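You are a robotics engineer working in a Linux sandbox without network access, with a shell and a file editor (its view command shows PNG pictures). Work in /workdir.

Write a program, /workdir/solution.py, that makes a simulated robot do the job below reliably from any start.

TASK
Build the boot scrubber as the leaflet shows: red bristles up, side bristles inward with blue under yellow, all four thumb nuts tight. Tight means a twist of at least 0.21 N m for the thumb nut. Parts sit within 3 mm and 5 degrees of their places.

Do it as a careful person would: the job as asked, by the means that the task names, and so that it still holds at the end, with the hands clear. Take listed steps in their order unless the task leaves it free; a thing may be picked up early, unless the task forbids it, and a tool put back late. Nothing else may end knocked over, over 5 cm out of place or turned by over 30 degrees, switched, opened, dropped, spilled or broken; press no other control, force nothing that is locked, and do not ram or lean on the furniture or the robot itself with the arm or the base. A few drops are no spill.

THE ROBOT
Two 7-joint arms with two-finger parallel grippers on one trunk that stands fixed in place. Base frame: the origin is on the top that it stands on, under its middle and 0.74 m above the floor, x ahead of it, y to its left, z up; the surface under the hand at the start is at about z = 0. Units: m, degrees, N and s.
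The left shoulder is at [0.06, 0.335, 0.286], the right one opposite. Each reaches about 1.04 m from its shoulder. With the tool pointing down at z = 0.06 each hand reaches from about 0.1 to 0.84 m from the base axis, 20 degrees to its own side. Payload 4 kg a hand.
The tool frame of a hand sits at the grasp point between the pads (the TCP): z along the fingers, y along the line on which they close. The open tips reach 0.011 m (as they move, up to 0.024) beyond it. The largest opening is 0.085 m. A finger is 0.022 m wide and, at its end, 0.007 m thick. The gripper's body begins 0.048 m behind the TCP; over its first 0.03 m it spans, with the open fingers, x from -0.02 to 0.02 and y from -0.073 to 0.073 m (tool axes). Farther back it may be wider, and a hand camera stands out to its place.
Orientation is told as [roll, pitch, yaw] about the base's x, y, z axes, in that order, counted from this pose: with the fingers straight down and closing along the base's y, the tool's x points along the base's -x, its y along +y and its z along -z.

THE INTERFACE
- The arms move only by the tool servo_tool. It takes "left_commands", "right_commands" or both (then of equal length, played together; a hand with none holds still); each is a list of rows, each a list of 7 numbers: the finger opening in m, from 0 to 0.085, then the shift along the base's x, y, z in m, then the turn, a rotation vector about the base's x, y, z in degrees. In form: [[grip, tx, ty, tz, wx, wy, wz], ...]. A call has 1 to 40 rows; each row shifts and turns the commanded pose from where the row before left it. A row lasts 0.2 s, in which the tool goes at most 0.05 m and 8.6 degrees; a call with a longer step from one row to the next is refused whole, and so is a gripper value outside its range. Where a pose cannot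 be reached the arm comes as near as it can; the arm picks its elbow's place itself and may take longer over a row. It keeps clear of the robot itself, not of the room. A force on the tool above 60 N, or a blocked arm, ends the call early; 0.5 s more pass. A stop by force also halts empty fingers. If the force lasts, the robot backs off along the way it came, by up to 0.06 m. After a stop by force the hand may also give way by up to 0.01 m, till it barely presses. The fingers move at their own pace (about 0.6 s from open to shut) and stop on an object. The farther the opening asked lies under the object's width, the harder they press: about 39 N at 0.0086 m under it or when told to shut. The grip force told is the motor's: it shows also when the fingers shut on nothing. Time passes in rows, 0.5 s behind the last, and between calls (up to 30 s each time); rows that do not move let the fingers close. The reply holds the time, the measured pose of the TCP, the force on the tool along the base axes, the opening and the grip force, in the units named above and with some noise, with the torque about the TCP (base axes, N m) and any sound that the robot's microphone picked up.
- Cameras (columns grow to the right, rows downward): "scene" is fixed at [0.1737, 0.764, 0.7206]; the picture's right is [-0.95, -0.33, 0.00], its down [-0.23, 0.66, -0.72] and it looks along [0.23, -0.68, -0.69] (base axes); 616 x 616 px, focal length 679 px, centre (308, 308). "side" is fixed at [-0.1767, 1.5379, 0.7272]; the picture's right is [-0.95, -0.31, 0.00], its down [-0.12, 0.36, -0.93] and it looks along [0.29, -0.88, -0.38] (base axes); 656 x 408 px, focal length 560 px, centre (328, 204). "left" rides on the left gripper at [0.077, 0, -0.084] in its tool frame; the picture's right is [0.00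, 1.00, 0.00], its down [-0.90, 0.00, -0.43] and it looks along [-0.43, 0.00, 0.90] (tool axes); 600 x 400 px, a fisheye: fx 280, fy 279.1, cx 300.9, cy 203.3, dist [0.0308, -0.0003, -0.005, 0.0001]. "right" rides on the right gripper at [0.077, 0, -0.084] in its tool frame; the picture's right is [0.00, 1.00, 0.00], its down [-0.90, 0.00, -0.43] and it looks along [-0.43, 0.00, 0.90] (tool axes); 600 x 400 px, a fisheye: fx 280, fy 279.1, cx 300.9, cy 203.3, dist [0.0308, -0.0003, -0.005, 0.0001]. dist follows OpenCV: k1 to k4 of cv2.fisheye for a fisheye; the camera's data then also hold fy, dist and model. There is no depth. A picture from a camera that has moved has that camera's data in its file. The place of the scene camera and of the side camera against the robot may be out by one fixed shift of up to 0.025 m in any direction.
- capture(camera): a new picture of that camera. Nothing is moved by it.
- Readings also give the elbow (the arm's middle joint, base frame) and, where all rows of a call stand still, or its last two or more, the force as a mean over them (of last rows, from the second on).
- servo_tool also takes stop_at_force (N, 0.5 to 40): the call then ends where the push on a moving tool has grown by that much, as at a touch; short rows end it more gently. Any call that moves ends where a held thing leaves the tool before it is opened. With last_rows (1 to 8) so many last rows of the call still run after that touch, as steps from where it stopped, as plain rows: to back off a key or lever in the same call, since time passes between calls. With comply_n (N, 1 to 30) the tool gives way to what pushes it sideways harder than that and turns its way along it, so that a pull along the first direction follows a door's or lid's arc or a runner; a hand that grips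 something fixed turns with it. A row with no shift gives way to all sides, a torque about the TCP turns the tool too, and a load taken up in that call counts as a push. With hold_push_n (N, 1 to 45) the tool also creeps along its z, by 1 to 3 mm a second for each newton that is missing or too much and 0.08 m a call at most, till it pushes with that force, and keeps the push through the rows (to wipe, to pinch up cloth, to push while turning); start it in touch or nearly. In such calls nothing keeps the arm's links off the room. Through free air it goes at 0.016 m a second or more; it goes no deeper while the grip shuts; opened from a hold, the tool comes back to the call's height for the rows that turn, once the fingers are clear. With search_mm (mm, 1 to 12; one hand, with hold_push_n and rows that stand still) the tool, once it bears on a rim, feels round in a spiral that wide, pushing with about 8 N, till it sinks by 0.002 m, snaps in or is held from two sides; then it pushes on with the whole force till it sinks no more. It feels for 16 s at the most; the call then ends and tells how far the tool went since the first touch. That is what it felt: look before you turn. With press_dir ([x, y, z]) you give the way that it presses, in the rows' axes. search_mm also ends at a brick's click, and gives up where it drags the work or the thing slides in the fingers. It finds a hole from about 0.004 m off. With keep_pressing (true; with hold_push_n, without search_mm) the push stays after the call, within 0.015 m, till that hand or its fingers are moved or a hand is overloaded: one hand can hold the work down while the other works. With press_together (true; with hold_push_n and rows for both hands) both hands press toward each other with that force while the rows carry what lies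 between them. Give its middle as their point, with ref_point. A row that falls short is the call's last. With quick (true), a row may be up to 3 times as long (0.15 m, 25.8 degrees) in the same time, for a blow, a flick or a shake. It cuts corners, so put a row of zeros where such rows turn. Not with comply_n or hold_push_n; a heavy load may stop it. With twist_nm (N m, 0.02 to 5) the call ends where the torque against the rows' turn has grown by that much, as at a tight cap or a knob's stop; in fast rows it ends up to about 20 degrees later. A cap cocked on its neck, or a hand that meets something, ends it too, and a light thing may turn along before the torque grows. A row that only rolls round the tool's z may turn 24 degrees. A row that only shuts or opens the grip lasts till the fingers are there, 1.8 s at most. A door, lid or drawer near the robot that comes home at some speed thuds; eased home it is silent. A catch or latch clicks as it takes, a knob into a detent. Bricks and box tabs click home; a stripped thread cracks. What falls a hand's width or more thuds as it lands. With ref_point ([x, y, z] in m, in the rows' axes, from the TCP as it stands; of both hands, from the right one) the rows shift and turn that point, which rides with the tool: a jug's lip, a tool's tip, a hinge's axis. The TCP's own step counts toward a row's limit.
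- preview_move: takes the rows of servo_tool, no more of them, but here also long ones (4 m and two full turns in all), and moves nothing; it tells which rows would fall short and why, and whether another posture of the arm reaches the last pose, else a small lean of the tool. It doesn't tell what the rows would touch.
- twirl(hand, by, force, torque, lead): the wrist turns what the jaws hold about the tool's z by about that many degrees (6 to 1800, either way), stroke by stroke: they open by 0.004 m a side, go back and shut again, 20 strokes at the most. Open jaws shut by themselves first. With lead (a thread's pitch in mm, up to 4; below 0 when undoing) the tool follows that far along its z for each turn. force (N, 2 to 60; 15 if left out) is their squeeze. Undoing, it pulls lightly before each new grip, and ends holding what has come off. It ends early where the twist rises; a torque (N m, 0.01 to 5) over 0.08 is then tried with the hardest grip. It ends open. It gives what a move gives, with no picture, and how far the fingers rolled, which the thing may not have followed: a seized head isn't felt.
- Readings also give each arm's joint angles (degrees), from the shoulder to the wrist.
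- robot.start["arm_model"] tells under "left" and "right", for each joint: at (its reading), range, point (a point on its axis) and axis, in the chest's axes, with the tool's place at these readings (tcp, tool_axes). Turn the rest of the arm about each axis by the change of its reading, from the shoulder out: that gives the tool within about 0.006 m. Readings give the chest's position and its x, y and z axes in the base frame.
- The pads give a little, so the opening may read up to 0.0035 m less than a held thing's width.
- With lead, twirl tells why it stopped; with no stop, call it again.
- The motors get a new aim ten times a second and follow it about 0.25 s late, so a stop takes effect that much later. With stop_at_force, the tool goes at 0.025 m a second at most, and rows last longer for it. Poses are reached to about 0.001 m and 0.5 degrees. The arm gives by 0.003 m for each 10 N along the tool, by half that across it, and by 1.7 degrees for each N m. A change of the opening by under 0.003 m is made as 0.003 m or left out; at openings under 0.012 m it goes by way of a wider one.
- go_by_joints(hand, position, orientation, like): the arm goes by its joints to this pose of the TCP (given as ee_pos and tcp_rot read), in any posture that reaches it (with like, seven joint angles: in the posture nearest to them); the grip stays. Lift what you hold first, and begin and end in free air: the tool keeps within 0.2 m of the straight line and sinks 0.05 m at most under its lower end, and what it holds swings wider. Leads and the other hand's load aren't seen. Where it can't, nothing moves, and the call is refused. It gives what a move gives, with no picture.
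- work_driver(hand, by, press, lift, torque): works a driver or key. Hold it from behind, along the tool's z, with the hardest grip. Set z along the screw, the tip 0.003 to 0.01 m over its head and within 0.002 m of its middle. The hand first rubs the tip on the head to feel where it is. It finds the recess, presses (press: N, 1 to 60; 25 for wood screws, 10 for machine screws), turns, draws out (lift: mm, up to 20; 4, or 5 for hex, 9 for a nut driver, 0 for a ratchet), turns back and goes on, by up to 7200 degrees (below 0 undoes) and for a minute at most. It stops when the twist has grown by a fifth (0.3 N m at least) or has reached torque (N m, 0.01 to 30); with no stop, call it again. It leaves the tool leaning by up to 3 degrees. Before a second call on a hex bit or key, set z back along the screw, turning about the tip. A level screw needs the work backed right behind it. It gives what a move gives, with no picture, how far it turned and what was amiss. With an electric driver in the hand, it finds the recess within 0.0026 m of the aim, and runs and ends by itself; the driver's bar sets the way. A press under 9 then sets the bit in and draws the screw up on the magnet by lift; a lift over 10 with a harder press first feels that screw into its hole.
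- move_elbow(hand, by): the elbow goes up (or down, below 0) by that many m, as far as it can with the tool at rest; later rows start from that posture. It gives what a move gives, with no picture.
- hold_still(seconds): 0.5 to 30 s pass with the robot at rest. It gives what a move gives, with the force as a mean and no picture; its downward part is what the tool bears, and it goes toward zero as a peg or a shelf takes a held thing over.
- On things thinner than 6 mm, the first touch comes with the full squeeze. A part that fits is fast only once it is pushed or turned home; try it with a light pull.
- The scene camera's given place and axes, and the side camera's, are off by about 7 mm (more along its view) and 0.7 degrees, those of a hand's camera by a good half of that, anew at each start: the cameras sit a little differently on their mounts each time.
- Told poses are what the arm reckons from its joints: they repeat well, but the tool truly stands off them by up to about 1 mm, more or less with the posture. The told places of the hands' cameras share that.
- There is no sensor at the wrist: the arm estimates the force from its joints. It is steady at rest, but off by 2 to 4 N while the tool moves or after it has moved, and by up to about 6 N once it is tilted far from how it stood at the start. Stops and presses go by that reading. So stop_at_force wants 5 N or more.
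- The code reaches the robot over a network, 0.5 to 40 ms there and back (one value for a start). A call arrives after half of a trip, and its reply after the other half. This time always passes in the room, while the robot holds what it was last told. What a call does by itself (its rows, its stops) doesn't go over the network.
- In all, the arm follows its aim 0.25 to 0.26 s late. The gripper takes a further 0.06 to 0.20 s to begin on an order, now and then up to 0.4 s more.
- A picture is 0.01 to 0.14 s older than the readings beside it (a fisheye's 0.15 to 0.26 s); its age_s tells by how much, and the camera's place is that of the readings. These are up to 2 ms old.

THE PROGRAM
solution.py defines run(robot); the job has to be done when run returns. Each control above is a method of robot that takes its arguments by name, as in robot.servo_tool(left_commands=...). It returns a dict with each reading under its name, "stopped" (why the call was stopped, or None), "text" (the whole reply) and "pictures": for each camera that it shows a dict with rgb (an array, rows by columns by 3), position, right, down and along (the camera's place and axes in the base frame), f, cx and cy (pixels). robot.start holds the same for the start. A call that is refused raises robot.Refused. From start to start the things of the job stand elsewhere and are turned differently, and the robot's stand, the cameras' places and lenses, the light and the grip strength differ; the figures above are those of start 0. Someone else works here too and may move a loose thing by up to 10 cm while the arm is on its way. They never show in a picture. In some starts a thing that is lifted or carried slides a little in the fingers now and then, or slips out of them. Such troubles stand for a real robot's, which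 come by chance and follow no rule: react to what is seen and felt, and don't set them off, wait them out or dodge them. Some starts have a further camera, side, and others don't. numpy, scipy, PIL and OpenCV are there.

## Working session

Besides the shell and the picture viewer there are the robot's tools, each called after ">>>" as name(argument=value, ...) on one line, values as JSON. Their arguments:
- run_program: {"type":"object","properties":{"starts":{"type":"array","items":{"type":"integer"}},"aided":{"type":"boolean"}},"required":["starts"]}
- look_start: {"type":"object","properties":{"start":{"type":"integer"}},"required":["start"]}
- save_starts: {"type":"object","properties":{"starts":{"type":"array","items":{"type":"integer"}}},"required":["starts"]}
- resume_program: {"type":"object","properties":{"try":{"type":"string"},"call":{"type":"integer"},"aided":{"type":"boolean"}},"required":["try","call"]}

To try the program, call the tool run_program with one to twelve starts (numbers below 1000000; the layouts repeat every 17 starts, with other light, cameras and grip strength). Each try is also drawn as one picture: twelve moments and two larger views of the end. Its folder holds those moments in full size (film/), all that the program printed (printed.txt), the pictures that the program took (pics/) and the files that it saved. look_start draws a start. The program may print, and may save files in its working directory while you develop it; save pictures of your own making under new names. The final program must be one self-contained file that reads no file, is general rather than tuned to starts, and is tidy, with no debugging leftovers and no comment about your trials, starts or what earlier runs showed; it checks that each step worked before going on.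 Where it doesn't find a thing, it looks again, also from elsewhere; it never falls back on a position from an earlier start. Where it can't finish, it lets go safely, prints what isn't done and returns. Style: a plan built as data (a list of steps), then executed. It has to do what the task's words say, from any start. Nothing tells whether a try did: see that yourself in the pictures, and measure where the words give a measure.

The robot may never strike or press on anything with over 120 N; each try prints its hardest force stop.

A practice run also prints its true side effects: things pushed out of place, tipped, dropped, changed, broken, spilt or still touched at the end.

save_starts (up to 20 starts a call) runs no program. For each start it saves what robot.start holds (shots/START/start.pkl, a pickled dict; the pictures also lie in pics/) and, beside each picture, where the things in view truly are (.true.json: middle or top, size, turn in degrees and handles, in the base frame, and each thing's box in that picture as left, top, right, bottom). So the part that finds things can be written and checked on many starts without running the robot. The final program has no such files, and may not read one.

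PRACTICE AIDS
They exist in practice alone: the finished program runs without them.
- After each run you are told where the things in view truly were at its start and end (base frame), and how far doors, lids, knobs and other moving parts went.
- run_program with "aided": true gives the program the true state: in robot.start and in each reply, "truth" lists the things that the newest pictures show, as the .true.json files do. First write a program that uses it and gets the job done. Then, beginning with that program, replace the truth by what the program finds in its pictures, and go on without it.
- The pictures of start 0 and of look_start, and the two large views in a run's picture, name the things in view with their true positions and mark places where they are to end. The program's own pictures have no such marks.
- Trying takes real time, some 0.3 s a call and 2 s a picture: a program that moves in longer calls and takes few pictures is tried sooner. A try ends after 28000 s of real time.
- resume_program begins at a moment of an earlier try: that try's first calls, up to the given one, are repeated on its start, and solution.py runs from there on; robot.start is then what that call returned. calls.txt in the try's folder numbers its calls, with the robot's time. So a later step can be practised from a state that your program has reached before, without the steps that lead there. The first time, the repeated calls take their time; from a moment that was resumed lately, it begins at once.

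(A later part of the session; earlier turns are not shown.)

```bash
cd /workdir && cat mk.sh && wc -l src/*.py && cat src/a_geometry.py src/b_shapes.py
```

```text
#!/bin/bash
cd /workdir/src; cat a_geometry.py b_shapes.py c_vision.py d_arm.py e_scene.py f_job.py "$@" > ../solution.py; cd ..; python3 -m py_compile solution.py && wc -l solution.py
   84 src/a_geometry.py
  269 src/b_shapes.py
  330 src/c_vision.py
  159 src/d_arm.py
  192 src/e_scene.py
  366 src/f_job.py
  130 src/g_gather.py
   22 src/x_elbow.py
   33 src/y_drop.py
   10 src/y_offset.py
   83 src/z_dev.py
 1678 total
"""Builds the boot scrubber in the order of its leaflet.

Every part is found with the hand cameras by fitting its outline to the pictures.  Lengths are
in millimetres and angles in degrees; a pose is a 4 x 4 matrix, in the robot's base frame unless
something else is said.
"""
import contextlib
import itertools
from dataclasses import dataclass, field, replace
from functools import cached_property, lru_cache

import cv2
import numpy as np
from scipy.spatial import cKDTree
from scipy.spatial.transform import Rotation


class Trouble(Exception):
    """An attempt has failed; the step can be tried again."""


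class Impasse(Exception):
    """The job can't be carried on."""


# ---------------------------------------------------------------------------------------- poses

UP = np.array([0.0, 0.0, 1.0])
DOWN = np.diag([-1.0, 1.0, -1.0, 1.0])  # the tool with its fingers straight down, at yaw 0


def shift(x=0.0, y=0.0, z=0.0):
    pose = np.eye(4)
    pose[:3, 3] = x, y, z
    return pose


def spin(x=0.0, y=0.0, z=0.0):
    """The turn by a rotation vector."""
    pose = np.eye(4)
    pose[:3, :3] = Rotation.from_rotvec([x, y, z], degrees=True).as_matrix()
    return pose


def rotation_vector(pose):
    return Rotation.from_matrix(pose[:3, :3]).as_rotvec(degrees=True)


def inverse(pose):
    return np.linalg.inv(pose)


def transform(pose, points):
    return points @ pose[:3, :3].T + pose[:3, 3]


def unit(vectors):
    return vectors / (np.linalg.norm(vectors, axis=-1, keepdims=True) + 1e-9)


def wrap(angle):
    return (angle + 180) % 360 - 180


def yaw_of(pose):
    return np.degrees(np.arctan2(-pose[0, 1], pose[1, 1]))


def lean_of(pose):
    return np.degrees(np.arccos(min(1.0, abs(pose[2, 2]))))


def distance(a, b):
    return np.linalg.norm(a[:3, 3] - b[:3, 3])


def angle(a, b):
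    return np.linalg.norm(rotation_vector(inverse(a) @ b))


def at_height(pose, z):
    return shift(z=z - pose[2, 3]) @ pose


# --------------------------------------------------------------------------------------- shapes

class Solid:
    """An upright prism over a rectangle with round corners; its rims are rounded by `bevel`."""

    def __init__(self, x, y, z, corner=0.0, bevel=0.0, sharp=True, gloss=0.15):
        self.low, self.high = np.sort(np.array([x, y, z], float), axis=1).T
        self.middle, self.half = (self.low + self.high) / 2, (self.high - self.low) / 2
        self.corner, self.bevel = corner, bevel
        self.sharp = sharp  # False where the edges are of no use for measuring, as of bristles
        self.gloss = gloss  # a side seen more flatly than this (a sine) only mirrors what it stands on

    def gap(self, points):
        """The distance of each point from the solid, below zero inside it."""
        over = np.abs(points - self.middle) - self.half
        side = over[:, :2] + self.corner
        side = np.hypot(*np.maximum(side, 0).T) + np.minimum(side.max(1), 0) - self.corner
        return (np.hypot(np.maximum(side, 0), np.maximum(over[:, 2], 0))
                + np.minimum(np.maximum(side, over[:, 2]), 0))

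    def hides(self, eye, points, margin):
        """Which of the points lie behind the solid's box, grown by the margin."""
        sight = eye - points + 1e-9
        a, b = (self.low - margin - points) / sight, (self.high + margin - points) / sight
        enter, leave = np.minimum(a, b).max(1), np.maximum(a, b).min(1)
        return (enter < leave) & (leave > 0) & (enter < 1)

    @cached_property
    def surface(self):
        """Points all over the solid, at most 5 mm apart."""
        axes = [np.linspace(-h, h, int(np.ceil(h / 2.5)) + 1) for h in self.half]
        grid = np.stack(np.meshgrid(*axes), -1).reshape(-1, 3)
        grid = grid[(np.abs(grid) > self.half - 1e-6).any(1)]
        core = np.clip(grid[:, :2], self.corner - self.half[:2], self.half[:2] - self.corner)
        out = grid[:, :2] - core
        grid[:, :2] = core + unit(out) * np.minimum(np.hypot(*out.T), self.corner)[:, None]
        return grid + self.middle

    @cached_property
    def rim(self):
        """Points round the solid's outline in plan, and the outward direction at each."""
        core, places, outs = self.half[:2] - self.corner, [], []
        for quarter, signs in enumerate([(1, 1), (-1, 1), (-1, -1), (1, -1)]):
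            count = int(np.ceil(np.sqrt(1.8 * self.corner)))
            turns = np.pi / 2 * (quarter + (np.arange(count) + 0.5) / max(count, 1))
            along = 1 - quarter % 2
            count = int(2.1 * np.sqrt(abs(core[along])))
            edge = np.tile(core * signs, (count, 1))
            edge[:, along] *= (2 * np.arange(count) + 1) / max(count, 1) - 1
            turns = np.r_[np.full(count, np.pi / 2 * quarter), turns]
            places.append(np.vstack([edge, np.tile(core * signs, (len(turns) - count, 1))]))
            outs.append(np.c_[np.cos(turns), np.sin(turns)])
        outs = np.pad(np.vstack(outs), ((0, 0), (0, 1)))
        return np.pad(np.vstack(places) + self.middle[:2], ((0, 0), (0, 1))) + self.corner * outs, outs

    def edges(self, eye):
        """Rows of (point, tangent, outward direction, 1 on the outline or 0 on a crease)."""
        rows = []
        places, outs = self.rim
        tangents = np.cross(UP, outs)
        for z, cap in ((self.high[2], UP), (self.low[2], -UP)):
            core = places + z * UP - self.bevel * (outs + cap)
            sight = eye - core
            side, face = (unit(sight) * outs).sum(1) > self.gloss, sight @ cap > 0
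            across = unit(np.cross(tangents, sight))
            across *= np.sign((across * (outs + cap)).sum(1))[:, None]
            points = core + self.bevel * np.where((side != face)[:, None], across, unit(outs + cap))
            rows.append(np.c_[points, tangents, across, side != face][side | face])
        heights = np.arange(self.low[2] + self.bevel + 1.5, self.high[2] - self.bevel - 1,
                            np.sqrt(self.half[2]))
        for signs, hand in itertools.product(itertools.product((-1, 1), repeat=2), (-1, 1)):
            core = self.middle[:2] + (self.half[:2] - self.corner) * signs
            x, y = eye[:2] - core
            turn = np.arctan2(y, x) + hand * np.arccos(min(1.0, self.corner / np.hypot(x, y)))
            out = np.array([np.cos(turn), np.sin(turn)])
            if (out * signs > 0).all():
                rows += [[[*(core + self.corner * out), z, *UP, *out, 0, 1]] for z in heights]
        return np.vstack(rows)

    def mouth(self, eye):
        """The same for a hollow of this shape: its rim on the side that faces the eye."""
        places, outs = self.rim
        points = places + (self.high if eye[2] > self.middle[2] else self.low)[2] * UP
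        tangents = np.cross(UP, outs)
        return np.c_[points, tangents, unit(np.cross(tangents, eye - points)), np.zeros(len(points))]


def post(x, y, radius, z, bevel=0.0):
    return Solid((x - radius, x + radius), (y - radius, y + radius), z, radius, bevel)


@dataclass(eq=False)
class Rest:
    """A way that a thing can lie, and how it is taken from there, the fingers closing along y."""
    width: float = 0.0       # between the fingers
    tip_z: tuple = ()        # how low the finger tips go, by preference
    turn: tuple = (0, 0, 0)  # from the right way up
    righting: tuple = ()     # turns after any of which it falls nearer to the right way up
    pitches: tuple = (0, -8, 8, -15, 15, -22, 22)  # of the tool, about y


@dataclass(eq=False)
class Kind:
    """A kind of thing, in its own frame: x along it, z up from the face that it stands on."""
    name: str
    colour: str
    solids: list
    hollows: list = field(default_factory=list)  # holes and pockets
    rests: tuple = (Rest(),)                     # the first is the right way up
    coloured: int = 2                            # how many of the solids have its colour
    twins: tuple = (0, 180)                      # turns about z that leave it the same
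    grip_x: tuple = (0,)                         # where along it the fingers may close

    @cached_property
    def surface(self):
        points = np.vstack([solid.surface for solid in self.solids])
        for hollow in self.hollows:
            points = points[hollow.gap(points) > 1e-6]
        return points

    @cached_property
    def core(self):
        """Some points within its coloured solids."""
        points = np.vstack([s.middle + 0.8 * (s.surface - s.middle) for s in self.solids[:self.coloured]])
        return points[::1 + len(points) // 300]

    def lying(self, turn):
        """Its pose when it is turned so and put down on the origin."""
        x = transform(turn, self.solids[0].middle)[0]
        _, y, z = transform(turn, self.surface).T
        return shift(-x, -(y.min() + y.max()) / 2, -z.min()) @ turn

    def carrying(self, part, pose):
        """This kind with a part on it, at a pose that is square with its own frame."""
        added = [Solid(*transform(pose, np.array([s.low, s.high])).T, s.corner, sharp=False)
                 for s in part.solids]
        hollows = [h for h in self.hollows if added[0].gap(h.middle[None])[0] > 0]
        return replace(self, solids=self.solids + added, hollows=hollows)


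@dataclass(eq=False)
class Thing:
    kind: Kind
    pose: np.ndarray
    match: float = 1.0  # the part of its edges that lay where its pose puts them
    shown: int = 0      # how many views should show it
    support: int = 0    # how many of those agree with its pose

    @property
    def surface(self):
        return transform(self.pose, self.kind.surface)

    def gap(self, points):
        local = transform(inverse(self.pose), points)
        solid = np.min([solid.gap(local) for solid in self.kind.solids], axis=0)
        return np.max([solid] + [-hollow.gap(local) for hollow in self.kind.hollows], axis=0)

    def rest(self):
        """The rest that is nearest to how it lies, and the turns about its z that bring it there."""
        rests, twins = self.kind.rests, [spin(z=turn) for turn in self.kind.twins]
        level = np.array([[(self.pose @ twin)[2, :3] @ spin(*rest.turn)[2, :3] for twin in twins] for rest in rests])
        best = level.max(1).argmax()
        return rests[best], [twin for twin, up in zip(twins, level[best]) if up > level.max() - 0.01]

    @property
    def upright(self):
        return self.rest()[0] is self.kind.rests[0]

    def overlaps(self, other):
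        return np.mean(other.gap(transform(self.pose, self.kind.core)) < 0) > 0.1

    def misfit(self, pose):
        """By how many mm and degrees it is off this pose, whichever way round it may go."""
        return distance(self.pose, pose), min(angle(self.pose @ spin(z=t), pose) for t in self.kind.twins)


STUD_X, STUD_Y, STUD_TOP = 72.0, 93.0, 141.4
STUDS = [(x, y) for y in (-STUD_Y, STUD_Y) for x in (-STUD_X, STUD_X)]
POCKET_FLOOR, TRAY_TOP, COLLAR_TOP = 11.0, 19.8, 48.0
BRUSH_POCKETS, BAR_POCKET = (93.0, 23.0, -47.0), -108.0
THREAD_START, THREAD_PITCH, NUT_SEAT = 131.6, 1.25, 124.0

BASE = Kind(
    "base", "green",
    [Solid((-135, 135), (-120, 120), (0, 8.2), 16, 1.5),
     Solid((-129.3, 129.3), (-63.8, 63.8), (8.2, TRAY_TOP), 1)]
    + [post(x, y, 10.8, (8.2, COLLAR_TOP)) for x, y in STUDS]
    + [post(x, y, 3.8, (COLLAR_TOP, STUD_TOP), 0.9) for x, y in STUDS],
    [Solid((x - 20.9, x + 20.9), (-50.9, 50.9), (POCKET_FLOOR, TRAY_TOP)) for x in BRUSH_POCKETS]
    + [Solid((BAR_POCKET - 12.9, BAR_POCKET + 12.9), (-55.9, 55.9), (POCKET_FLOOR, TRAY_TOP))],
    coloured=1, twins=(0,))
ROLL_BACK, ROLL_OVER = [(-50, 0, 0)], [(-50, 0, 0), (50, 0, 0)]
RED = Kind(
    "red brush", "red",
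    [Solid((-50, 50), (-20, 20), (0, 18), 4, 0.6), Solid((-46, 46), (-17, 17), (18, 39), sharp=False)],
    rests=(Rest(40, (11.5,)), Rest(39, (21,), (90, 0, 0), ROLL_BACK), Rest(40, (22,), (180, 0, 0), ROLL_OVER)),
    grip_x=(0, -10, 10, -20, 20))
BAR = Kind(
    "mud bar", "steel",
    [Solid((-54.4, 54.4), (-12, 12), (0, 6), 1, 0.5, gloss=1),
     Solid((-54.4, 54.4), (-3, 3), (6, 44), 1, 1, gloss=1)],
    rests=(Rest(6, (15, 26)), Rest(6, (16.5,), (102, 0, 0), [(-62, 0, 0)])),
    grip_x=(0, -12, 12, -24, 24))
BLUE, YELLOW = (Kind(
    colour + " brush", colour,
    [Solid((-90, 90), (-15, 15), (0, 32), 4.5, 0.9), Solid((-55, 55), (15, 37), (4, 28), sharp=False)],
    [post(x, 0, 5, (0, 32)) for x in (-STUD_X, STUD_X)],
    (Rest(52, (8, 17)), Rest(32, (17,), (90, 0, 0), [(-56, 0, 0)]), Rest(32, (26,), (-90, 0, 0), [(50, 0, 0)])),
    twins=(0,), grip_x=(0, -12, 12, -24, 24, -36, 36))
    for colour in ("blue", "yellow"))
RAIL = Kind(
    "rail", "green",
    [Solid((-90, 90), (-14, 14), (0, 12), 4.4, 1)],
    [post(x, 0, 5, (0, 12)) for x in (-STUD_X, STUD_X)],
    (Rest(28, (2.2, 5)), Rest(12, (16,), (90, 0, 0), ROLL_BACK)),
    grip_x=(0, -12, 12, -24, 24, -36, 36))
NUT_WIDTH = 30.4
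NUT = Kind(
    "thumb nut", "dark",
    [post(0, 0, 14.9, (6.2, 15.6), 0.3), post(0, 0, 8.8, (0, 6.2))],
    [post(0, 0, 4, (0, 15.6))],
    (Rest(NUT_WIDTH, (2.5, 6)),
     Rest(NUT_WIDTH, (5,), (0, 45, 0), [(0, -45, 0)], (15, 22, 30)),
     Rest(NUT_WIDTH, (6,), (0, 90, 0), [(0, -80, 0)], (30, 40, 50)),
     Rest(NUT_WIDTH, (2,), (0, 180, 0), [(0, -90, 0)], (40, 45, 50))),
    twins=tuple(range(0, 360, 20)))
LEAFLET = Kind("leaflet", "white", [Solid((0, 322), (-210, 210), (-2, 0))], twins=(0,))
LEAFLET_SLOPE = spin(y=-60)
WALL = Kind("wall", "white", [Solid((0, 0.1), (-600, 600), (0, 360))])
COLUMN = Kind("arm column", "white", [post(0, 0, 50, (0, 330))])
PARTS = {RED: 3, BAR: 1, BLUE: 2, YELLOW: 2, RAIL: 2, NUT: 4}


def tip_reach(opening):
    """How far the finger tips reach beyond the tool's point."""
    return np.interp(opening, [0, 15, 28, 40, 60, 85], [24.4, 24.5, 23.9, 22.8, 19.0, 11.0])


@lru_cache(maxsize=256)
def finger_solids(opening):
    """The two fingers and their links in the tool's frame, each drawn out backward."""
    tip, inner = tip_reach(opening), opening / 2
    sections = [(11, 7, 0), (11, 14, 6), (20, min(36, 77 - inner), 40), (20, min(50, 77 - inner), 65)]
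    return [Solid((-half, half), (side * inner, side * (inner + thick)), (-300, tip - behind))
            for side in (-1, 1) for half, thick, behind in sections]


HAND_BODY = [
    Solid((-20, 20), (-40, 40), (-300, -50)), post(0, 0, 42, (-300, -98)),
    Solid((38, 100), (-14, 14), (-300, -82)), Solid((-55, -30), (-20, 20), (-300, -82)),
    Solid((0, 78), (-46, 46), (-300, -145))]


def hand_clearance(tool, opening, points, enough):
    """The least distance between the hand at this pose and the points, up to what is enough."""
    local, least = transform(inverse(tool), points), enough
    local = local[(np.abs(local[:, :2] - (22, 0)) < 78 + enough).all(1) & (local[:, 2] < 25 + enough)]
    for solid in finger_solids(opening) + HAND_BODY:
        near = local[(np.abs(local - solid.middle) < solid.half + least).all(1)]
        least = solid.gap(near).min(initial=least)
    return least


def lowest(tool, opening):
    """The height of the hand's lowest point."""
    up = tool[2, :3]
    return tool[2, 3] + min(up @ s.middle - np.abs(up) @ s.half for s in finger_solids(opening) + HAND_BODY)
```

```bash
cd /workdir && cat src/c_vision.py
```

```text
# --------------------------------------------------------------------------------------- seeing

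CAMERA = shift(77, 0, -84.5) @ spin(y=-25.46) @ spin(z=90)  # a hand's camera in its tool's frame
GRID_STEP = 4.0
TABLE = np.stack(np.meshgrid(np.arange(40, 720, GRID_STEP), np.arange(-580, 640, GRID_STEP), [0.0],
                             indexing="ij"), -1)[:, :, 0]

# How far a pose may be from its first guess: along x, y and z, and turned about them.
ON_TABLE = (50, 50, 0.5, 0.2, 0.2, 30)
ANY_WAY = (50, 50, 15, 15, 15, 30)
PROPPED = (10, 10, 0.5, 5, 5, 5)
IN_PLACE = (4, 4, 0.2, 0.1, 0.1, 3)
IN_FINGERS = (0.7, 0.4, 1.5, 0.3, 1, 0.3)


def ramp(values, start, end):
    return np.clip((values - start) / (end - start), 0, 1)


def sample(image, pixels):
    pixels = pixels.astype(np.float32)
    return cv2.remap(image, pixels[..., 0], pixels[..., 1], cv2.INTER_LINEAR)


class View:
    """A picture of a hand's fisheye camera."""

    def __init__(self, picture, arm):
        self.lens, self.arm = picture, arm
        self.tool, self.fingers = arm.pose, finger_solids(arm.width) + HAND_BODY[:1]
        self.image = cv2.GaussianBlur(picture["rgb"].astype(np.float32), (0, 0), 0.6)

    @property
    def camera(self):
        return self.tool @ CAMERA @ self.arm.mount

    def project(self, points):
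        x, y, z = np.moveaxis(transform(inverse(self.camera), points), -1, 0)
        radius = np.hypot(x, y) + 1e-9
        theta = np.minimum(np.arctan2(radius, z), 1.5)
        scale = theta * np.polyval([*self.lens["dist"][::-1], 1], theta ** 2) / radius
        return np.stack([self.lens["cx"] + self.lens["f"] * scale * x,
                         self.lens["cy"] + self.lens["fy"] * scale * y], -1)

    def sees(self, points, others=()):
        """Which points are in the picture, and hidden neither by the fingers nor by other things."""
        height, width = self.image.shape[:2]
        offset = self.project(points) - (width / 2, height / 2)
        seen = (np.abs(offset[:, 1]) < height / 2 - 5) & (np.hypot(*offset.T) < width / 2 - 6)
        for pose, solids in [(self.tool, self.fingers)] + [(t.pose, t.kind.solids) for t in others]:
            back = inverse(pose)
            eye, local = transform(back, self.camera[:3, 3]), transform(back, points[seen])
            seen[seen] = ~np.any([solid.hides(eye, local, 1.0) for solid in solids], axis=0)
        return seen

    def overlooks(self, pose):
        """Whether the camera is above this place, rather than far to one side of it."""
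        x, y, z = (self.camera - pose)[:3, 3]
        return np.hypot(x, y) < 1.3 * z

    @cached_property
    def colours(self):
        """For each colour a map from 0 to 1, judged against the wood of the table."""
        logs = np.log(cv2.GaussianBlur(self.image, (0, 0), 0.7) + 6)
        spots = TABLE[::3, ::3].reshape(-1, 3)
        wood = sample(logs, self.project(spots[self.sees(spots)])[None])[0]
        wood = wood[np.abs(wood[:, 0] - wood[:, 2] - 0.35) < 0.25]
        wood = np.median(wood[wood[:, 1] >= np.median(wood[:, 1])], axis=0)
        red, green, blue = np.moveaxis(logs - wood, -1, 0)
        a, b, light = red - green, blue - green, np.maximum(np.maximum(red, green), blue)
        grey = ramp(b - a, 0.04, 0.14) * ramp(b, 0.5, 0.35) * ramp(a, -0.3, -0.18) * ramp(a, 0.25, 0.1)
        return {"red": ramp(a, 0.25, 0.55),
                "yellow": ramp(b, -0.25, -0.55) * ramp(a, 0.45, 0.3),
                "blue": ramp(b, 0.3, 0.5) * ramp(a, -0.1, -0.25),
                "green": ramp(a - 0.5 * b, -0.08, -0.22) * ramp(b, 0.2, 0.1),
                "dark": grey * ramp(light, -0.3, -0.55),
                "steel": grey * ramp(light, -1.4, -1.0),
                "white": ramp(b - a, -0.15, 0.15)}


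def edge_points(thing, view, others, by_colour):
    """The thing's edges that the view shows: points, tangents, outward directions (base frame)."""
    kind, eye = thing.kind, transform(inverse(thing.pose), view.camera[:3, 3])
    rows = []
    for solid in kind.solids[:kind.coloured] if by_colour else [s for s in kind.solids if s.sharp]:
        edges = solid.edges(eye)
        ends = edges[:, :3] + 0.4 * edges[:, 6:9]
        if by_colour:
            ends, edges = (ends + 2 * (ends - eye))[edges[:, 9] > 0], edges[edges[:, 9] > 0]
        hidden = [other.hides(eye, ends, -0.3 if other.sharp else 1.0)
                  for other in kind.solids if other is not solid]
        rows.append(edges[~np.any(hidden + [np.zeros(len(edges))], axis=0)])
    for hollow in () if by_colour else kind.hollows:
        edges = hollow.mouth(eye)
        rows.append(edges[~np.any([s.hides(eye, edges[:, :3], -0.3) for s in kind.solids], axis=0)])
    rows = np.vstack(rows)
    points = transform(thing.pose, rows[:, :3])
    seen = view.sees(points, others)
    turned = thing.pose[:3, :3].T
    return points[seen], rows[seen, 3:6] @ turned, rows[seen, 6:9] @ turned, seen.mean()


@dataclass
class Edges:
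    """Where a view shows the edges of a thing, against where they were expected."""
    points: np.ndarray   # in the base frame
    slopes: np.ndarray   # pixels outward for each mm that a point moves
    offsets: np.ndarray  # pixels outward
    expected: int        # how many were looked for
    share: float         # how much of the thing's edges is in sight

    def jacobian(self, frame):
        """The change of the offsets with a shift and a turn of the points in this frame."""
        points, slopes = transform(inverse(frame), self.points), self.slopes @ frame[:3, :3]
        return np.c_[slopes, np.radians(np.cross(points, slopes))]

    def hits(self, frame, step):
        """How many lie within a pixel or 0.7 mm of their places after this step."""
        left = np.abs(self.offsets - self.jacobian(frame) @ step)
        return np.sum(left < np.maximum(1.0, 0.7 * np.linalg.norm(self.slopes, axis=1)))


def find_edges(thing, view, others, span, by_colour):
    points, tangents, outs, share = edge_points(thing, view, others, by_colour)
    if len(points) < 3:
        return Edges(np.zeros((0, 3)), np.zeros((0, 3)), np.zeros(0), len(points), 0.0)
    pixels = view.project(points)
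    along = unit(view.project(points + 0.1 * tangents) - pixels)
    outward = view.project(points + 0.1 * outs) - pixels
    outward -= along * (outward * along).sum(1)[:, None]
    stride = 1.0 if by_colour else 0.5
    steps = np.arange(-span - 2 * stride, span + 2.1 * stride, stride)
    lines = pixels[:, None] + steps[:, None] * unit(outward)[:, None]
    image = view.colours[thing.kind.colour] if by_colour else view.image
    profile = sum(sample(image, lines + k * along[:, None]) for k in (-1, 0, 1)) / 3
    change = profile[:, :-2] - profile[:, 2:]
    strength = change / 0.15 if by_colour else np.linalg.norm(change, axis=2) / 4
    before, peak, after = strength[:, :-2], strength[:, 1:-1], strength[:, 2:]
    steps = steps[2:-2]
    merit = peak * (peak >= before) * (peak > after) * np.exp(-0.5 * (steps / (0.6 * span)) ** 2)
    best = np.arange(len(points)), merit.argmax(1)
    bend = np.minimum(before[best] - 2 * peak[best] + after[best], -1e-6)
    offsets = steps[best[1]] + stride * np.clip(0.5 * (before[best] - after[best]) / bend, -1, 1)
    found = (merit[best] > 0) & (peak[best] > 1)
    slopes = outs * 10 * np.linalg.norm(outward, axis=1)[:, None]
    return Edges(points[found], slopes[found], offsets[found], len(points), share)


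def robust_step(jacobian, offsets, strayed, spread, span):
    """The change that best explains the offsets, outliers aside, and keeps near the first guess."""
    scale, prior = max(0.4, span / 4), np.diag(1 / np.square(np.array(spread, float)))
    step = np.zeros(len(spread))
    for _ in range(5):
        weights = 0.25 / scale ** 2 / (1 + ((offsets - jacobian @ step) / scale) ** 2)
        weighted = jacobian.T * weights
        step = np.linalg.solve(weighted @ jacobian + prior, weighted @ offsets - prior @ strayed)
    return step


def as_vector(pose):
    return np.r_[pose[:3, 3], rotation_vector(pose)]


def as_pose(vector):
    return shift(*vector[:3]) @ spin(*vector[3:])


def by_match(thing):
    return thing.match


def fit(thing, views, spread, others=(), by_colour=(12, 7, 4), by_edges=(3, 2, 2), axes=spin()):
    """The thing, moved till its edges lie on those in the pictures.  The spread is along the axes;
    by_colour and by_edges tell for each round how many pixels to either side an edge is looked for."""
    frame = axes.copy()
    frame[:3, 3] = transform(thing.pose, thing.kind.solids[0].middle)
    found, change = Thing(thing.kind, thing.pose), np.eye(4)
    for span, coarse in [(s, True) for s in by_colour] + [(s, False) for s in by_edges]:
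        edges = [find_edges(found, view, others, span, coarse) for view in views]
        jacobian = np.vstack([e.jacobian(frame @ change) for e in edges])
        offsets = np.concatenate([e.offsets for e in edges])
        step = robust_step(jacobian, offsets, as_vector(change), spread, span)
        change = change @ as_pose(step)
        found.pose = frame @ change @ inverse(frame) @ thing.pose
    hits = np.array([e.hits(frame @ change, step) for e in edges])
    expected, shown = np.array([e.expected for e in edges]), np.array([e.share > 0.35 for e in edges])
    found.match = hits.sum() / max(10, expected.sum())
    found.shown, found.support = shown.sum(), np.sum(shown & (hits > 0.5 * expected))
    return found


def refit(thing, views, spread, others=()):
    """A fit by the edges alone, or one led by the colour first if that turns out better."""
    found = fit(thing, views, spread, others, (), (6, 4, 3, 2, 2))
    if found.match > 0.85:
        return found
    return max(found, fit(thing, views, spread, others, (20, 12, 7, 4)), key=by_match)


def fit_in_fingers(thing, view, others):
    """The same for a thing in the hand, which may have slid some way out of the fingers."""
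    slid = [Thing(thing.kind, shift(z=-slide) @ thing.pose) for slide in (0, 3.5, 7, 10.5)]
    return max((fit(guess, [view], IN_FINGERS, others, (), (7, 4, 3, 2, 2), view.tool) for guess in slid),
               key=lambda found: found.match - 0.015 * distance(found.pose, thing.pose))


def calibrate(arm, base, views):
    """Fits the base and the seat of the arm's camera together to views from several sides."""
    guess = shift(*base.pose[:2, 3]) @ spin(z=yaw_of(base.pose))
    found, spread = Thing(base.kind, guess), ON_TABLE + (4, 4, 7, 0.5, 0.5, 0.5)
    for span in (16, 12, 8, 6, 4, 3, 2, 2):
        edges = [find_edges(found, view, (), span, by_colour=False) for view in views]
        jacobian = np.vstack([np.c_[e.jacobian(found.pose), -e.jacobian(view.camera)]
                              for e, view in zip(edges, views)])
        strayed = np.r_[as_vector(inverse(guess) @ found.pose), as_vector(arm.mount)]
        step = robust_step(jacobian, np.concatenate([e.offsets for e in edges]), strayed, spread, span)
        found.pose, arm.mount = found.pose @ as_pose(step[:6]), arm.mount @ as_pose(step[6:])
    return fit(found, views, ON_TABLE, by_colour=(), by_edges=(2,))


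@lru_cache(maxsize=None)
def stencil(kind, rest, yaw):
    """The weights that single out the thing's colour in a top view, when it lies that way."""
    pose = spin(z=yaw) @ kind.lying(spin(*rest.turn))
    size = int(np.abs(kind.surface).max() * 1.45 / GRID_STEP) + 5
    shape = np.zeros((2 * size + 1, 2 * size + 1), np.uint8)
    for number, solid in enumerate(kind.solids):
        points = transform(pose, solid.surface)
        cells = points[points[:, 2] < 60, 1::-1] / GRID_STEP + size
        if len(cells):
            hull = cv2.convexHull(np.round(16 * cells).astype(np.int32))
            cv2.fillConvexPoly(shape, hull, int(number < kind.coloured), shift=4)
    ring = cv2.dilate(shape, np.ones((7, 7))) - shape
    return (shape / shape.sum() - 0.6 * ring / ring.sum()).astype(np.float32)


def guesses(kind, rest, view, level=0.0):
    """Poses at which the view shows the thing's colour in about its shape, were it at that level."""
    lying = shift(z=level) @ kind.lying(spin(*rest.turn))
    places = TABLE + min(level + 28, transform(lying, kind.core)[:, 2].max()) * UP
    top = sample(view.colours[kind.colour], view.project(places))
    top[top > 0] *= view.sees(places[top > 0])
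    turns = np.arange(0, 360 // len(Thing(kind, lying).rest()[1]), 10)
    for yaws in np.array_split(turns, max(1, len(turns) // 18)):
        scores = np.array([cv2.filter2D(top, -1, stencil(kind, rest, yaw), borderType=cv2.BORDER_CONSTANT)
                           for yaw in yaws])
        best = scores.max(0)
        peaks = np.argwhere((best > 0.25) & (best >= cv2.dilate(best, np.ones((9, 9)))))
        for row, column in sorted(peaks, key=lambda peak: -best[tuple(peak)])[:8]:
            yield shift(*TABLE[row, column]) @ spin(z=yaws[scores[:, row, column].argmax()]) @ lying


def contrast(thing, views, others):
    """How much more of its colour the views show within the thing's outline than just outside it."""
    core, inside, outside = transform(thing.pose, thing.kind.core), [[0.0]], [[0.0]]
    for view in views:
        outline, _, outward, _ = edge_points(thing, view, others, by_colour=True)
        for shares, points in ((inside, core), (outside, outline + 5 * outward)):
            points = points[view.sees(points, others)]
            if len(points):
                shares.append(sample(view.colours[thing.kind.colour], view.project(points)[None])[0])
    return np.concatenate(inside).mean() - np.concatenate(outside).mean()


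def convincing(thing, views, others):
    return (thing.support >= 2 and thing.match > 0.55 and thing.surface[:, 2].min() > -4
            and not any(map(thing.overlaps, others)) and contrast(thing, views, others) > 0.3)


def headroom(thing, others):
    """How far the thing is from touching the table or another thing; below zero if it is in one."""
    return min([thing.surface[:, 2].min()] + [other.gap(thing.surface).min() for other in others])


def fit_propped(thing, views, others):
    """The fit for a thing that may lean or lie on others; it has to touch something."""
    thing = refit(thing, views, ANY_WAY, others)
    for _ in range(3):
        gap = headroom(thing, others)
        if abs(gap) < 1.5 or thing.match < 0.4:
            break
        thing = fit(Thing(thing.kind, shift(z=-gap) @ thing.pose), views, PROPPED, others, (), (4, 3, 2, 2))
    thing.match -= 0.1 + 0.02 * abs(headroom(thing, others))
    return thing


def recognise(kind, views, others, tumbled=False, wanted=1):
    """As many things of this kind as are wanted and the views agree on.  They are taken to stand the
    right way up on the table, or else to have tumbled and to lie anyhow, also on other things."""
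    found = []
    for level in (0, 10, 45, 80, 115) if tumbled else (0,):
        for rest in kind.rests if tumbled else kind.rests[:1]:
            tried = []
            for guess in (guess for view in views for guess in guesses(kind, rest, view, level)):
                thing, near = Thing(kind, guess), [view for view in views if view.overlooks(guess)]
                if len(near) < 2 or any(max(thing.misfit(pose)) < 8 for pose in tried) or headroom(thing, others) > 25:
                    continue
                thing = fit_propped(thing, near, others) if level else refit(thing, near, ON_TABLE, others)
                tried.append(guess)
                if convincing(thing, near, others):
                    tried.append(thing.pose)
                    found.append(thing)
        found.sort(key=by_match, reverse=True)
        found = [thing for n, thing in enumerate(found) if not any(map(thing.overlaps, found[:n]))]
        if sum(thing.match > 0.85 for thing in found) >= wanted:
            break
    return found[:wanted]


def find_base(kind, view):
    """The base's likeliest pose in one view of a camera that needn't be calibrated, or None."""
    found = [fit(Thing(kind, guess), [view], (50, 50, 7, 0.5, 0.5, 30), (), (), (16, 12, 8, 6, 4, 3, 2, 2))
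             for guess in guesses(kind, kind.rests[0], view)]
    return max((thing for thing in found if thing.support), key=by_match, default=None)


def find_leaflet(views, base):
    """The leaflet stands behind the base, with its foot where the wood gives way to paper."""
    seen = np.array([v.sees(TABLE.reshape(-1, 3), [base]).reshape(TABLE.shape[:2]) for v in views])
    paper = np.array([sample(v.colours["white"], v.project(TABLE)) - 0.5 for v in views])
    paper = (seen * paper).sum(0) / np.maximum(seen.sum(0), 1)
    weights = np.zeros((9, int(2 * LEAFLET.solids[0].half[1] / GRID_STEP) + 20))
    weights[:4, 10:-10], weights[5:], weights[5:, 10:-10] = -1, -1, 1
    scores = cv2.filter2D(paper, -1, weights, borderType=cv2.BORDER_CONSTANT)
    scores[TABLE[..., 0] < base.surface[:, 0].max() - 10] = -np.inf
    guess = shift(*TABLE.reshape(-1, 3)[scores.argmax()]) @ LEAFLET_SLOPE
    return max((fit(Thing(LEAFLET, shift(y=y) @ guess), views, ON_TABLE, [base], (), (8, 5, 3, 2))
                for y in range(-30, 31, 10)), key=by_match)
```

```bash
cd /workdir && cat src/d_arm.py src/e_scene.py
```

```text
# ----------------------------------------------------------------------------------------- arms

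WRIST_BEHIND_TOOL = 309.5
LEAST_SPAN = 290.0  # from the shoulder to the wrist
ROWS_PER_CALL = 40


class Arm:
    """One arm, with its gripper and its camera."""

    def __init__(self, robot, name):
        self.robot, self.name = robot, name
        self.side = 1 if name == "left" else -1
        self.shoulder = np.array([60.0, 335.0 * self.side, 286.0])
        self.reading = robot.start
        self.grip = min(85.0, self.width)  # the opening that is asked for
        self.mount = np.eye(4)             # how the camera truly sits, against what is told
        self.load = None                   # the thing that it holds, in the tool's frame
        self.load_width = 0.0
        self.barred = []                   # poses that it couldn't reach

    def read(self, key):
        return np.array(self.reading[f"{self.name}_{key}"], float)

    @property
    def pose(self):
        turned = np.eye(4)
        turned[:3, :3] = Rotation.from_euler("xyz", self.read("tcp_rot"), degrees=True).as_matrix()
        return shift(*1000 * self.read("ee_pos")) @ turned @ DOWN

    @property
    def width(self):
        return 1000 * float(self.read("grip_width"))

    def wrist(self, tool):
        """From the shoulder to the wrist."""
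        return tool[:3, 3] - WRIST_BEHIND_TOOL * tool[:3, 2] - self.shoulder

    def azimuth(self, tool):
        x, y, _ = self.wrist(tool)
        return np.degrees(np.arctan2(y, x))

    def swing(self, tool):
        """The tool's yaw against the arm's plane; the last joint has its stop at 0 and 360."""
        return (yaw_of(tool) - self.azimuth(tool)) % 360

    def effort(self, tool):
        """Next to nothing where the arm takes this pose with ease, ten where it hardly can."""
        span, swing = np.linalg.norm(self.wrist(tool)), abs(self.swing(tool) - 180)
        strain = max(0, (LEAST_SPAN - span) / 25, (span - 660) / 50, (swing - 125) / 30)
        barred = sum(np.hypot(*(tool - pose)[:2, 3]) < 40 and angle(tool, pose) < 10 for pose in self.barred)
        return (10 * strain + 300 * max(0, strain - 0.8) + 15 * barred
                + max(0, span - 500) / 40 + swing / 100 + lean_of(tool) / 10)

    def least_height(self, tool):
        """How low the tool can go at this place before the wrist gets too near to the shoulder."""
        x, y, z = self.wrist(tool)
        squared = LEAST_SPAN ** 2 - x * x - y * y
        return tool[2, 3] - z + np.sqrt(squared) if squared > 0 else 0.0

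    def sweep(self, start, end):
        """Poses on a straight line, the tool turning the way round that the last joint allows."""
        joint = 180 - self.side * self.read("joint angles")[6]
        expected = self.swing(end) - joint + wrap(self.azimuth(end) - self.azimuth(start))
        turn = expected + wrap(yaw_of(end) - yaw_of(start) - expected)
        lean = rotation_vector(inverse(start) @ spin(z=-turn) @ end)
        count = int(max(distance(start, end) / 32, (abs(turn) + np.linalg.norm(lean)) / 8)) + 1
        poses = []
        for part in np.arange(1, count + 1) / count:
            pose = spin(z=part * turn) @ start @ spin(*part * lean)
            pose[:3, 3] = (1 - part) * start[:3, 3] + part * end[:3, 3]
            poses.append(pose)
        return poses

    def rows(self, poses, step=45.0, turn=8.2):
        rows = []
        for a, b in zip([self.pose] + poses, poses):
            move, roll = b[:3, 3] - a[:3, 3], rotation_vector(b @ inverse(a))
            count = int(max(np.linalg.norm(move) / step, np.linalg.norm(roll) / turn)) + 1
            rows += [[self.grip / 1000, *(move / count / 1000).tolist(), *(roll / count).tolist()]] * count
        return rows

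    def still(self, count):
        return [[self.grip / 1000] + [0.0] * 6] * count

    def play(self, rows, **options):
        """Runs the rows; returns why they were stopped, or None."""
        for first in range(0, len(rows), ROWS_PER_CALL):
            batch = {f"{self.name}_commands": rows[first:first + ROWS_PER_CALL]}
            self.reading = self.robot.servo_tool(**batch, **options)
            if self.reading["stopped"]:
                return self.reading["stopped"]
        return None

    def reaches(self, poses):
        rows = self.rows(poses, step=400, turn=90)
        rows = rows if len(rows) <= ROWS_PER_CALL else self.rows(poses[::-3][::-1], step=400, turn=90)
        reply = self.robot.preview_move(**{f"{self.name}_commands": rows})
        return not any("fall short" in key for key in reply)

    def move(self, poses, step=45.0, rest=0):
        """Goes through the poses in free air."""
        for _ in range(2):
            stopped = self.play(self.rows(poses, step) + self.still(rest))
            if not stopped and distance(self.pose, poses[-1]) < 6 and angle(self.pose, poses[-1]) < 4:
                return
            if stopped or distance(self.pose, poses[-1]) > 30:
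                break
            self.raise_elbow()
            poses = poses[-1:]
        raise Trouble(f"the {self.name} arm didn't get to its goal ({stopped or 'fell short'})")

    def feel(self, goal, force=10.0, **options):
        """Goes slowly to the goal; returns whether it met something on the way."""
        return bool(self.play(self.rows([goal], step=4.5), stop_at_force=force, **options))

    def search(self):
        """Feels round for the way in, where the load has caught on a rim."""
        self.play(self.still(2), hold_push_n=10, search_mm=3, press_dir=[0, 0, -1])

    def settle(self, goal):
        """Takes out what is left between the tool and a goal close by."""
        for _ in range(3):
            if distance(self.pose, goal) < 0.3 and angle(self.pose, goal) < 0.2:
                return
            self.move([goal], step=10, rest=1)

    def roll(self, turn, **options):
        """Turns the tool about the vertical; returns why it was stopped, or None."""
        count = int(abs(turn) / 23.5) + 1
        return self.play([[self.grip / 1000, 0.0, 0.0, 0.0, 0.0, 0.0, float(turn) / count]] * count, **options)

    def raise_elbow(self):
        """Brings the elbow back up where it has drifted to one side."""
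        for _ in range(2):
            axis, elbow = unit(self.wrist(self.pose)), 1000 * self.read("elbow") - self.shoulder
            out = elbow - axis * (elbow @ axis)
            if np.linalg.norm(out) * np.hypot(*axis[:2]) - out[2] > 8:
                with contextlib.suppress(self.robot.Refused):
                    self.reading = self.robot.move_elbow(hand=self.name, by=0.3)

    def holds(self):
        return -4 < self.width - self.load_width < 3

    def take(self, width):
        """Shuts the fingers; returns whether they have found something of this width."""
        self.load_width = width
        self.set_grip(0)
        return self.holds()

        self.grip = float(np.clip(opening, 0, 85))
        self.play(self.still(2))

    def look(self):
        self.play(self.still(1))
        return View(self.robot.capture(camera=self.name)["pictures"][self.name], self)


# ---------------------------------------------------------------------------------------- scene

class Scene:
    """What is known of the things on the table."""

    def __init__(self):
        self.base = None     # with the parts that are on it
        self.leaflet = None
        self.loose = []
        self.unfitted = dict(PARTS)
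        self.spots = []      # places on the table where parts have lain

    def things(self, but=None):
        return [thing for thing in (self.base, self.leaflet, *self.loose) if thing not in (None, but)]

    def parts(self, kind):
        return [part for part in self.loose if part.kind is kind]

    def missing(self, kind):
        return self.unfitted[kind] - len(self.parts(kind))

    def part_in(self, kind, slot, slack=2.5):
        """The loose part that sits in this place of the base, if there is one."""
        for part in self.parts(kind):
            off, turned = part.misfit(self.base.pose @ slot)
            if off < slack and turned < (12 if kind is NUT else 3):
                return part
        return None

    def join(self, part, slot):
        """From now on the part counts as a piece of the base."""
        self.loose.remove(part)
        self.unfitted[part.kind] -= 1
        self.base.kind = self.base.kind.carrying(part.kind, slot)

    def follow_base(self, views):
        """Takes up a small shift of the base; returns False if it isn't where it should be."""
        found = refit(self.base, views, IN_PLACE, self.things(but=self.base))
        if found.match > 0.5:
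            self.base.pose = found.pose
        return found.match > 0.5

    def update(self, views, place):
        """Checks the things near this place against the views, and adds those that were missing."""
        if distance(self.base.pose, place) < 200 and not self.follow_base(views):
            for found in recognise(self.base.kind, views, [self.leaflet]):
                self.base.pose = found.pose
        for part in [part for part in self.loose if np.hypot(*(part.pose - place)[:2, 3]) < 150]:
            others = self.things(but=part)
            found = refit(part, views, ON_TABLE, others)
            if found.match > 0.7 and convincing(found, views, others):
                part.pose = found.pose
            elif found.shown >= 2:
                self.loose.remove(part)
        self.add_missing(views, tumbled=True)

    def add_missing(self, views, tumbled):
        for kind in PARTS:
            if self.missing(kind):
                self.loose += recognise(kind, views, self.things(), tumbled, self.missing(kind))

    def obstacles(self, but=None):
        """Points all over what a hand has to keep off: the things, the wall and the arms' columns."""
        room = [Thing(COLUMN, shift(60, y)) for y in (-335, 335)]
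        room.append(Thing(WALL, shift(self.leaflet.surface[:, 0].max() + 10)))
        return np.vstack([thing.surface for thing in self.things(but) + room])

    def ceiling(self):
        """A function that tells how high each point has to be to pass over all things near it."""
        def cells(points):
            index = np.round((points[:, :2] - TABLE[0, 0, :2]) / GRID_STEP).astype(int)
            return tuple(np.clip(index, 0, np.array(TABLE.shape[:2]) - 1).T)

        heights = np.full(TABLE.shape[:2], 35, np.float32)
        for thing in self.things():
            np.maximum.at(heights, cells(thing.surface), thing.surface[:, 2])
        heights = cv2.dilate(heights, cv2.getStructuringElement(cv2.MORPH_ELLIPSE, (13, 13))) + 20
        return lambda points: heights[cells(points)]


# --------------------------------------------------------------------------------------- grasps

AMPLE_ROOM = 9.0
LAY_ASIDE = 70.0     # the cost of laying a part down on the way, to take it anew
OUT_OF_QUESTION = 150.0


@dataclass
class Grasp:
    """A way to hold a part; the tool's poses are in the part's frame."""
    cost: float
    width: float
    held: np.ndarray     # the tool once the part is held
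    closing: np.ndarray  # the tool as the fingers close
    endings: list        # how the part may be let go, in the frame of the place that it goes to


@dataclass
class Move:
    """A way to take a part and to bring it somewhere."""
    arm: Arm
    part: Thing
    grasp: Grasp
    closing: np.ndarray  # the tool as the fingers close, in the part's frame
    opening: float
    goal: np.ndarray     # the part as it is let go


def first(row):
    return row[0]


@lru_cache(maxsize=None)
def grasps(kind, rest):
    """The ways to take a part that lies so, the cheapest first."""
    square = spin(90 * round(rest.turn[0] / 90), rest.turn[1])  # the pads lie flat on its faces
    found, lying = [], kind.lying(square)
    righted = [kind.lying(spin(*turn) @ square) for turn in rest.righting]
    _, across, heights = transform(lying, kind.surface).T
    across = across[heights > rest.tip_z[0]]
    y = (across.min() + across.max()) / 2
    for x, flip, pitch, (rank, z) in itertools.product(
            kind.grip_x, (0, 180) if len(kind.twins) == 1 or righted else (0,), rest.pitches, enumerate(rest.tip_z)):
        corner = 11 * np.clip(pitch / 45, -1, 1)  # the more it is pitched, the nearer to the tips' low corner
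        tips = inverse(lying) @ shift(x, y, z + abs((11 - abs(corner)) * np.sin(np.radians(pitch))))
        tool = spin(y=pitch) @ shift(x=-corner) @ spin(z=flip) @ DOWN @ shift(z=-tip_reach(rest.width))
        endings = [shift(z=max(0, 2 - lowest(pose @ tips @ tool, rest.width + 10))) @ pose for pose in righted]
        for roll in (0, -12, 12, -22, 22):
            cost = abs(x) / 10 + abs(pitch) / 10 + 15 * rank + 1.5 * abs(roll) + sum(
                (raised - pose)[2, 3] for raised, pose in zip(endings[:1], righted))
            found.append(Grasp(cost, rest.width, tips @ tool, tips @ spin(x=roll) @ tool,
                               endings or [spin(z=turn) for turn in kind.twins]))
    return sorted(found, key=lambda grasp: grasp.cost)


def crowding(tool, opening, width, obstacles):
    """The cost of coming down to this pose among the obstacles."""
    if min(lowest(tool, opening), lowest(tool, width)) < 1:
        return np.inf
    near = obstacles.data[obstacles.query_ball_point(tool[:3, 3] - 60 * tool[:3, 2], 190)]
    room = min(hand_clearance(shift(z=rise) @ tool, opening, near, AMPLE_ROOM)
               for rise in ((0,) if lean_of(tool) < 3 else (0, 25, 50, 80)))
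    return (AMPLE_ROOM - room) ** 2 / 5 + 60 * max(0, 1.2 - room)


def cheapest(arm, options, width, obstacles, limit):
    """The best of the options (cost, tool, opening, what goes with it), if it is under the limit."""
    best = None
    for cost, tool, opening, rest in sorted(((o[0] + arm.effort(o[1]), *o[1:]) for o in options), key=first):
        if cost >= limit:
            break
        cost += crowding(tool, opening, width, obstacles)
        if cost < limit:
            limit, best = cost, (cost, opening, rest)
    return best


def free_places(scene, part, arms):
    """Rows of (cost, pose) for laying the part down where it has room and is easy to take."""
    taken, rows = cKDTree(scene.obstacles(but=part)[:, :2]), []
    for (a, b), yaw in itertools.product(itertools.combinations_with_replacement(scene.spots, 2),
                                         (0, 90, 180, 270)):
        pose = shift(*(a + b) / 2) @ spin(z=yaw)
        room = taken.query(transform(pose, part.kind.core[::5])[:, :2], distance_upper_bound=60)[0].min()
        if room > 12:
            grasp = grasps(part.kind, part.kind.rests[0])[0]
            effort = min(arm.effort(pose @ spin(z=turn) @ grasp.held) for arm in arms for turn in (0, 180))
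            rows.append((LAY_ASIDE + max(0, 60 - room) / 3 + effort + distance(pose, part.pose) / 50, pose))
    return sorted(rows, key=first)[:12 if part.upright else 120]


def best_move(scene, goals, arms, failed, limit):
    """The cheapest move under the limit, or None.  For each part there are goals (cost, pose),
    each arm comes with a cost, and moves like those that have failed cost more."""
    best = None
    for part, places in goals.items():
        (rest, twins), obstacles = part.rest(), cKDTree(scene.obstacles(but=part))
        least = min((cost for cost, _ in places), default=np.inf)
        for grasp, arm in itertools.product(grasps(part.kind, rest), arms):
            cost = grasp.cost + arms[arm] + 6 * sum(
                move.arm is arm and np.allclose(move.grasp.held, grasp.held, atol=0.1) for move in failed)
            take = cost + least < limit and cheapest(
                arm, [((24 - more) / 6, part.pose @ twin @ grasp.closing, rest.width + more, twin @ grasp.closing)
                      for twin in twins for more in (24, 16, 10)], rest.width, obstacles, limit - cost - least)
            put = take and cheapest(
                arm, [(price, goal @ ending @ grasp.held, rest.width + 10, goal @ ending) for ending in grasp.endings
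                      for price, goal in places], rest.width, obstacles, limit - cost - take[0])
            if put:
                limit, best = cost + take[0] + put[0], Move(arm, part, grasp, take[2], take[1], put[2])
    return best
```

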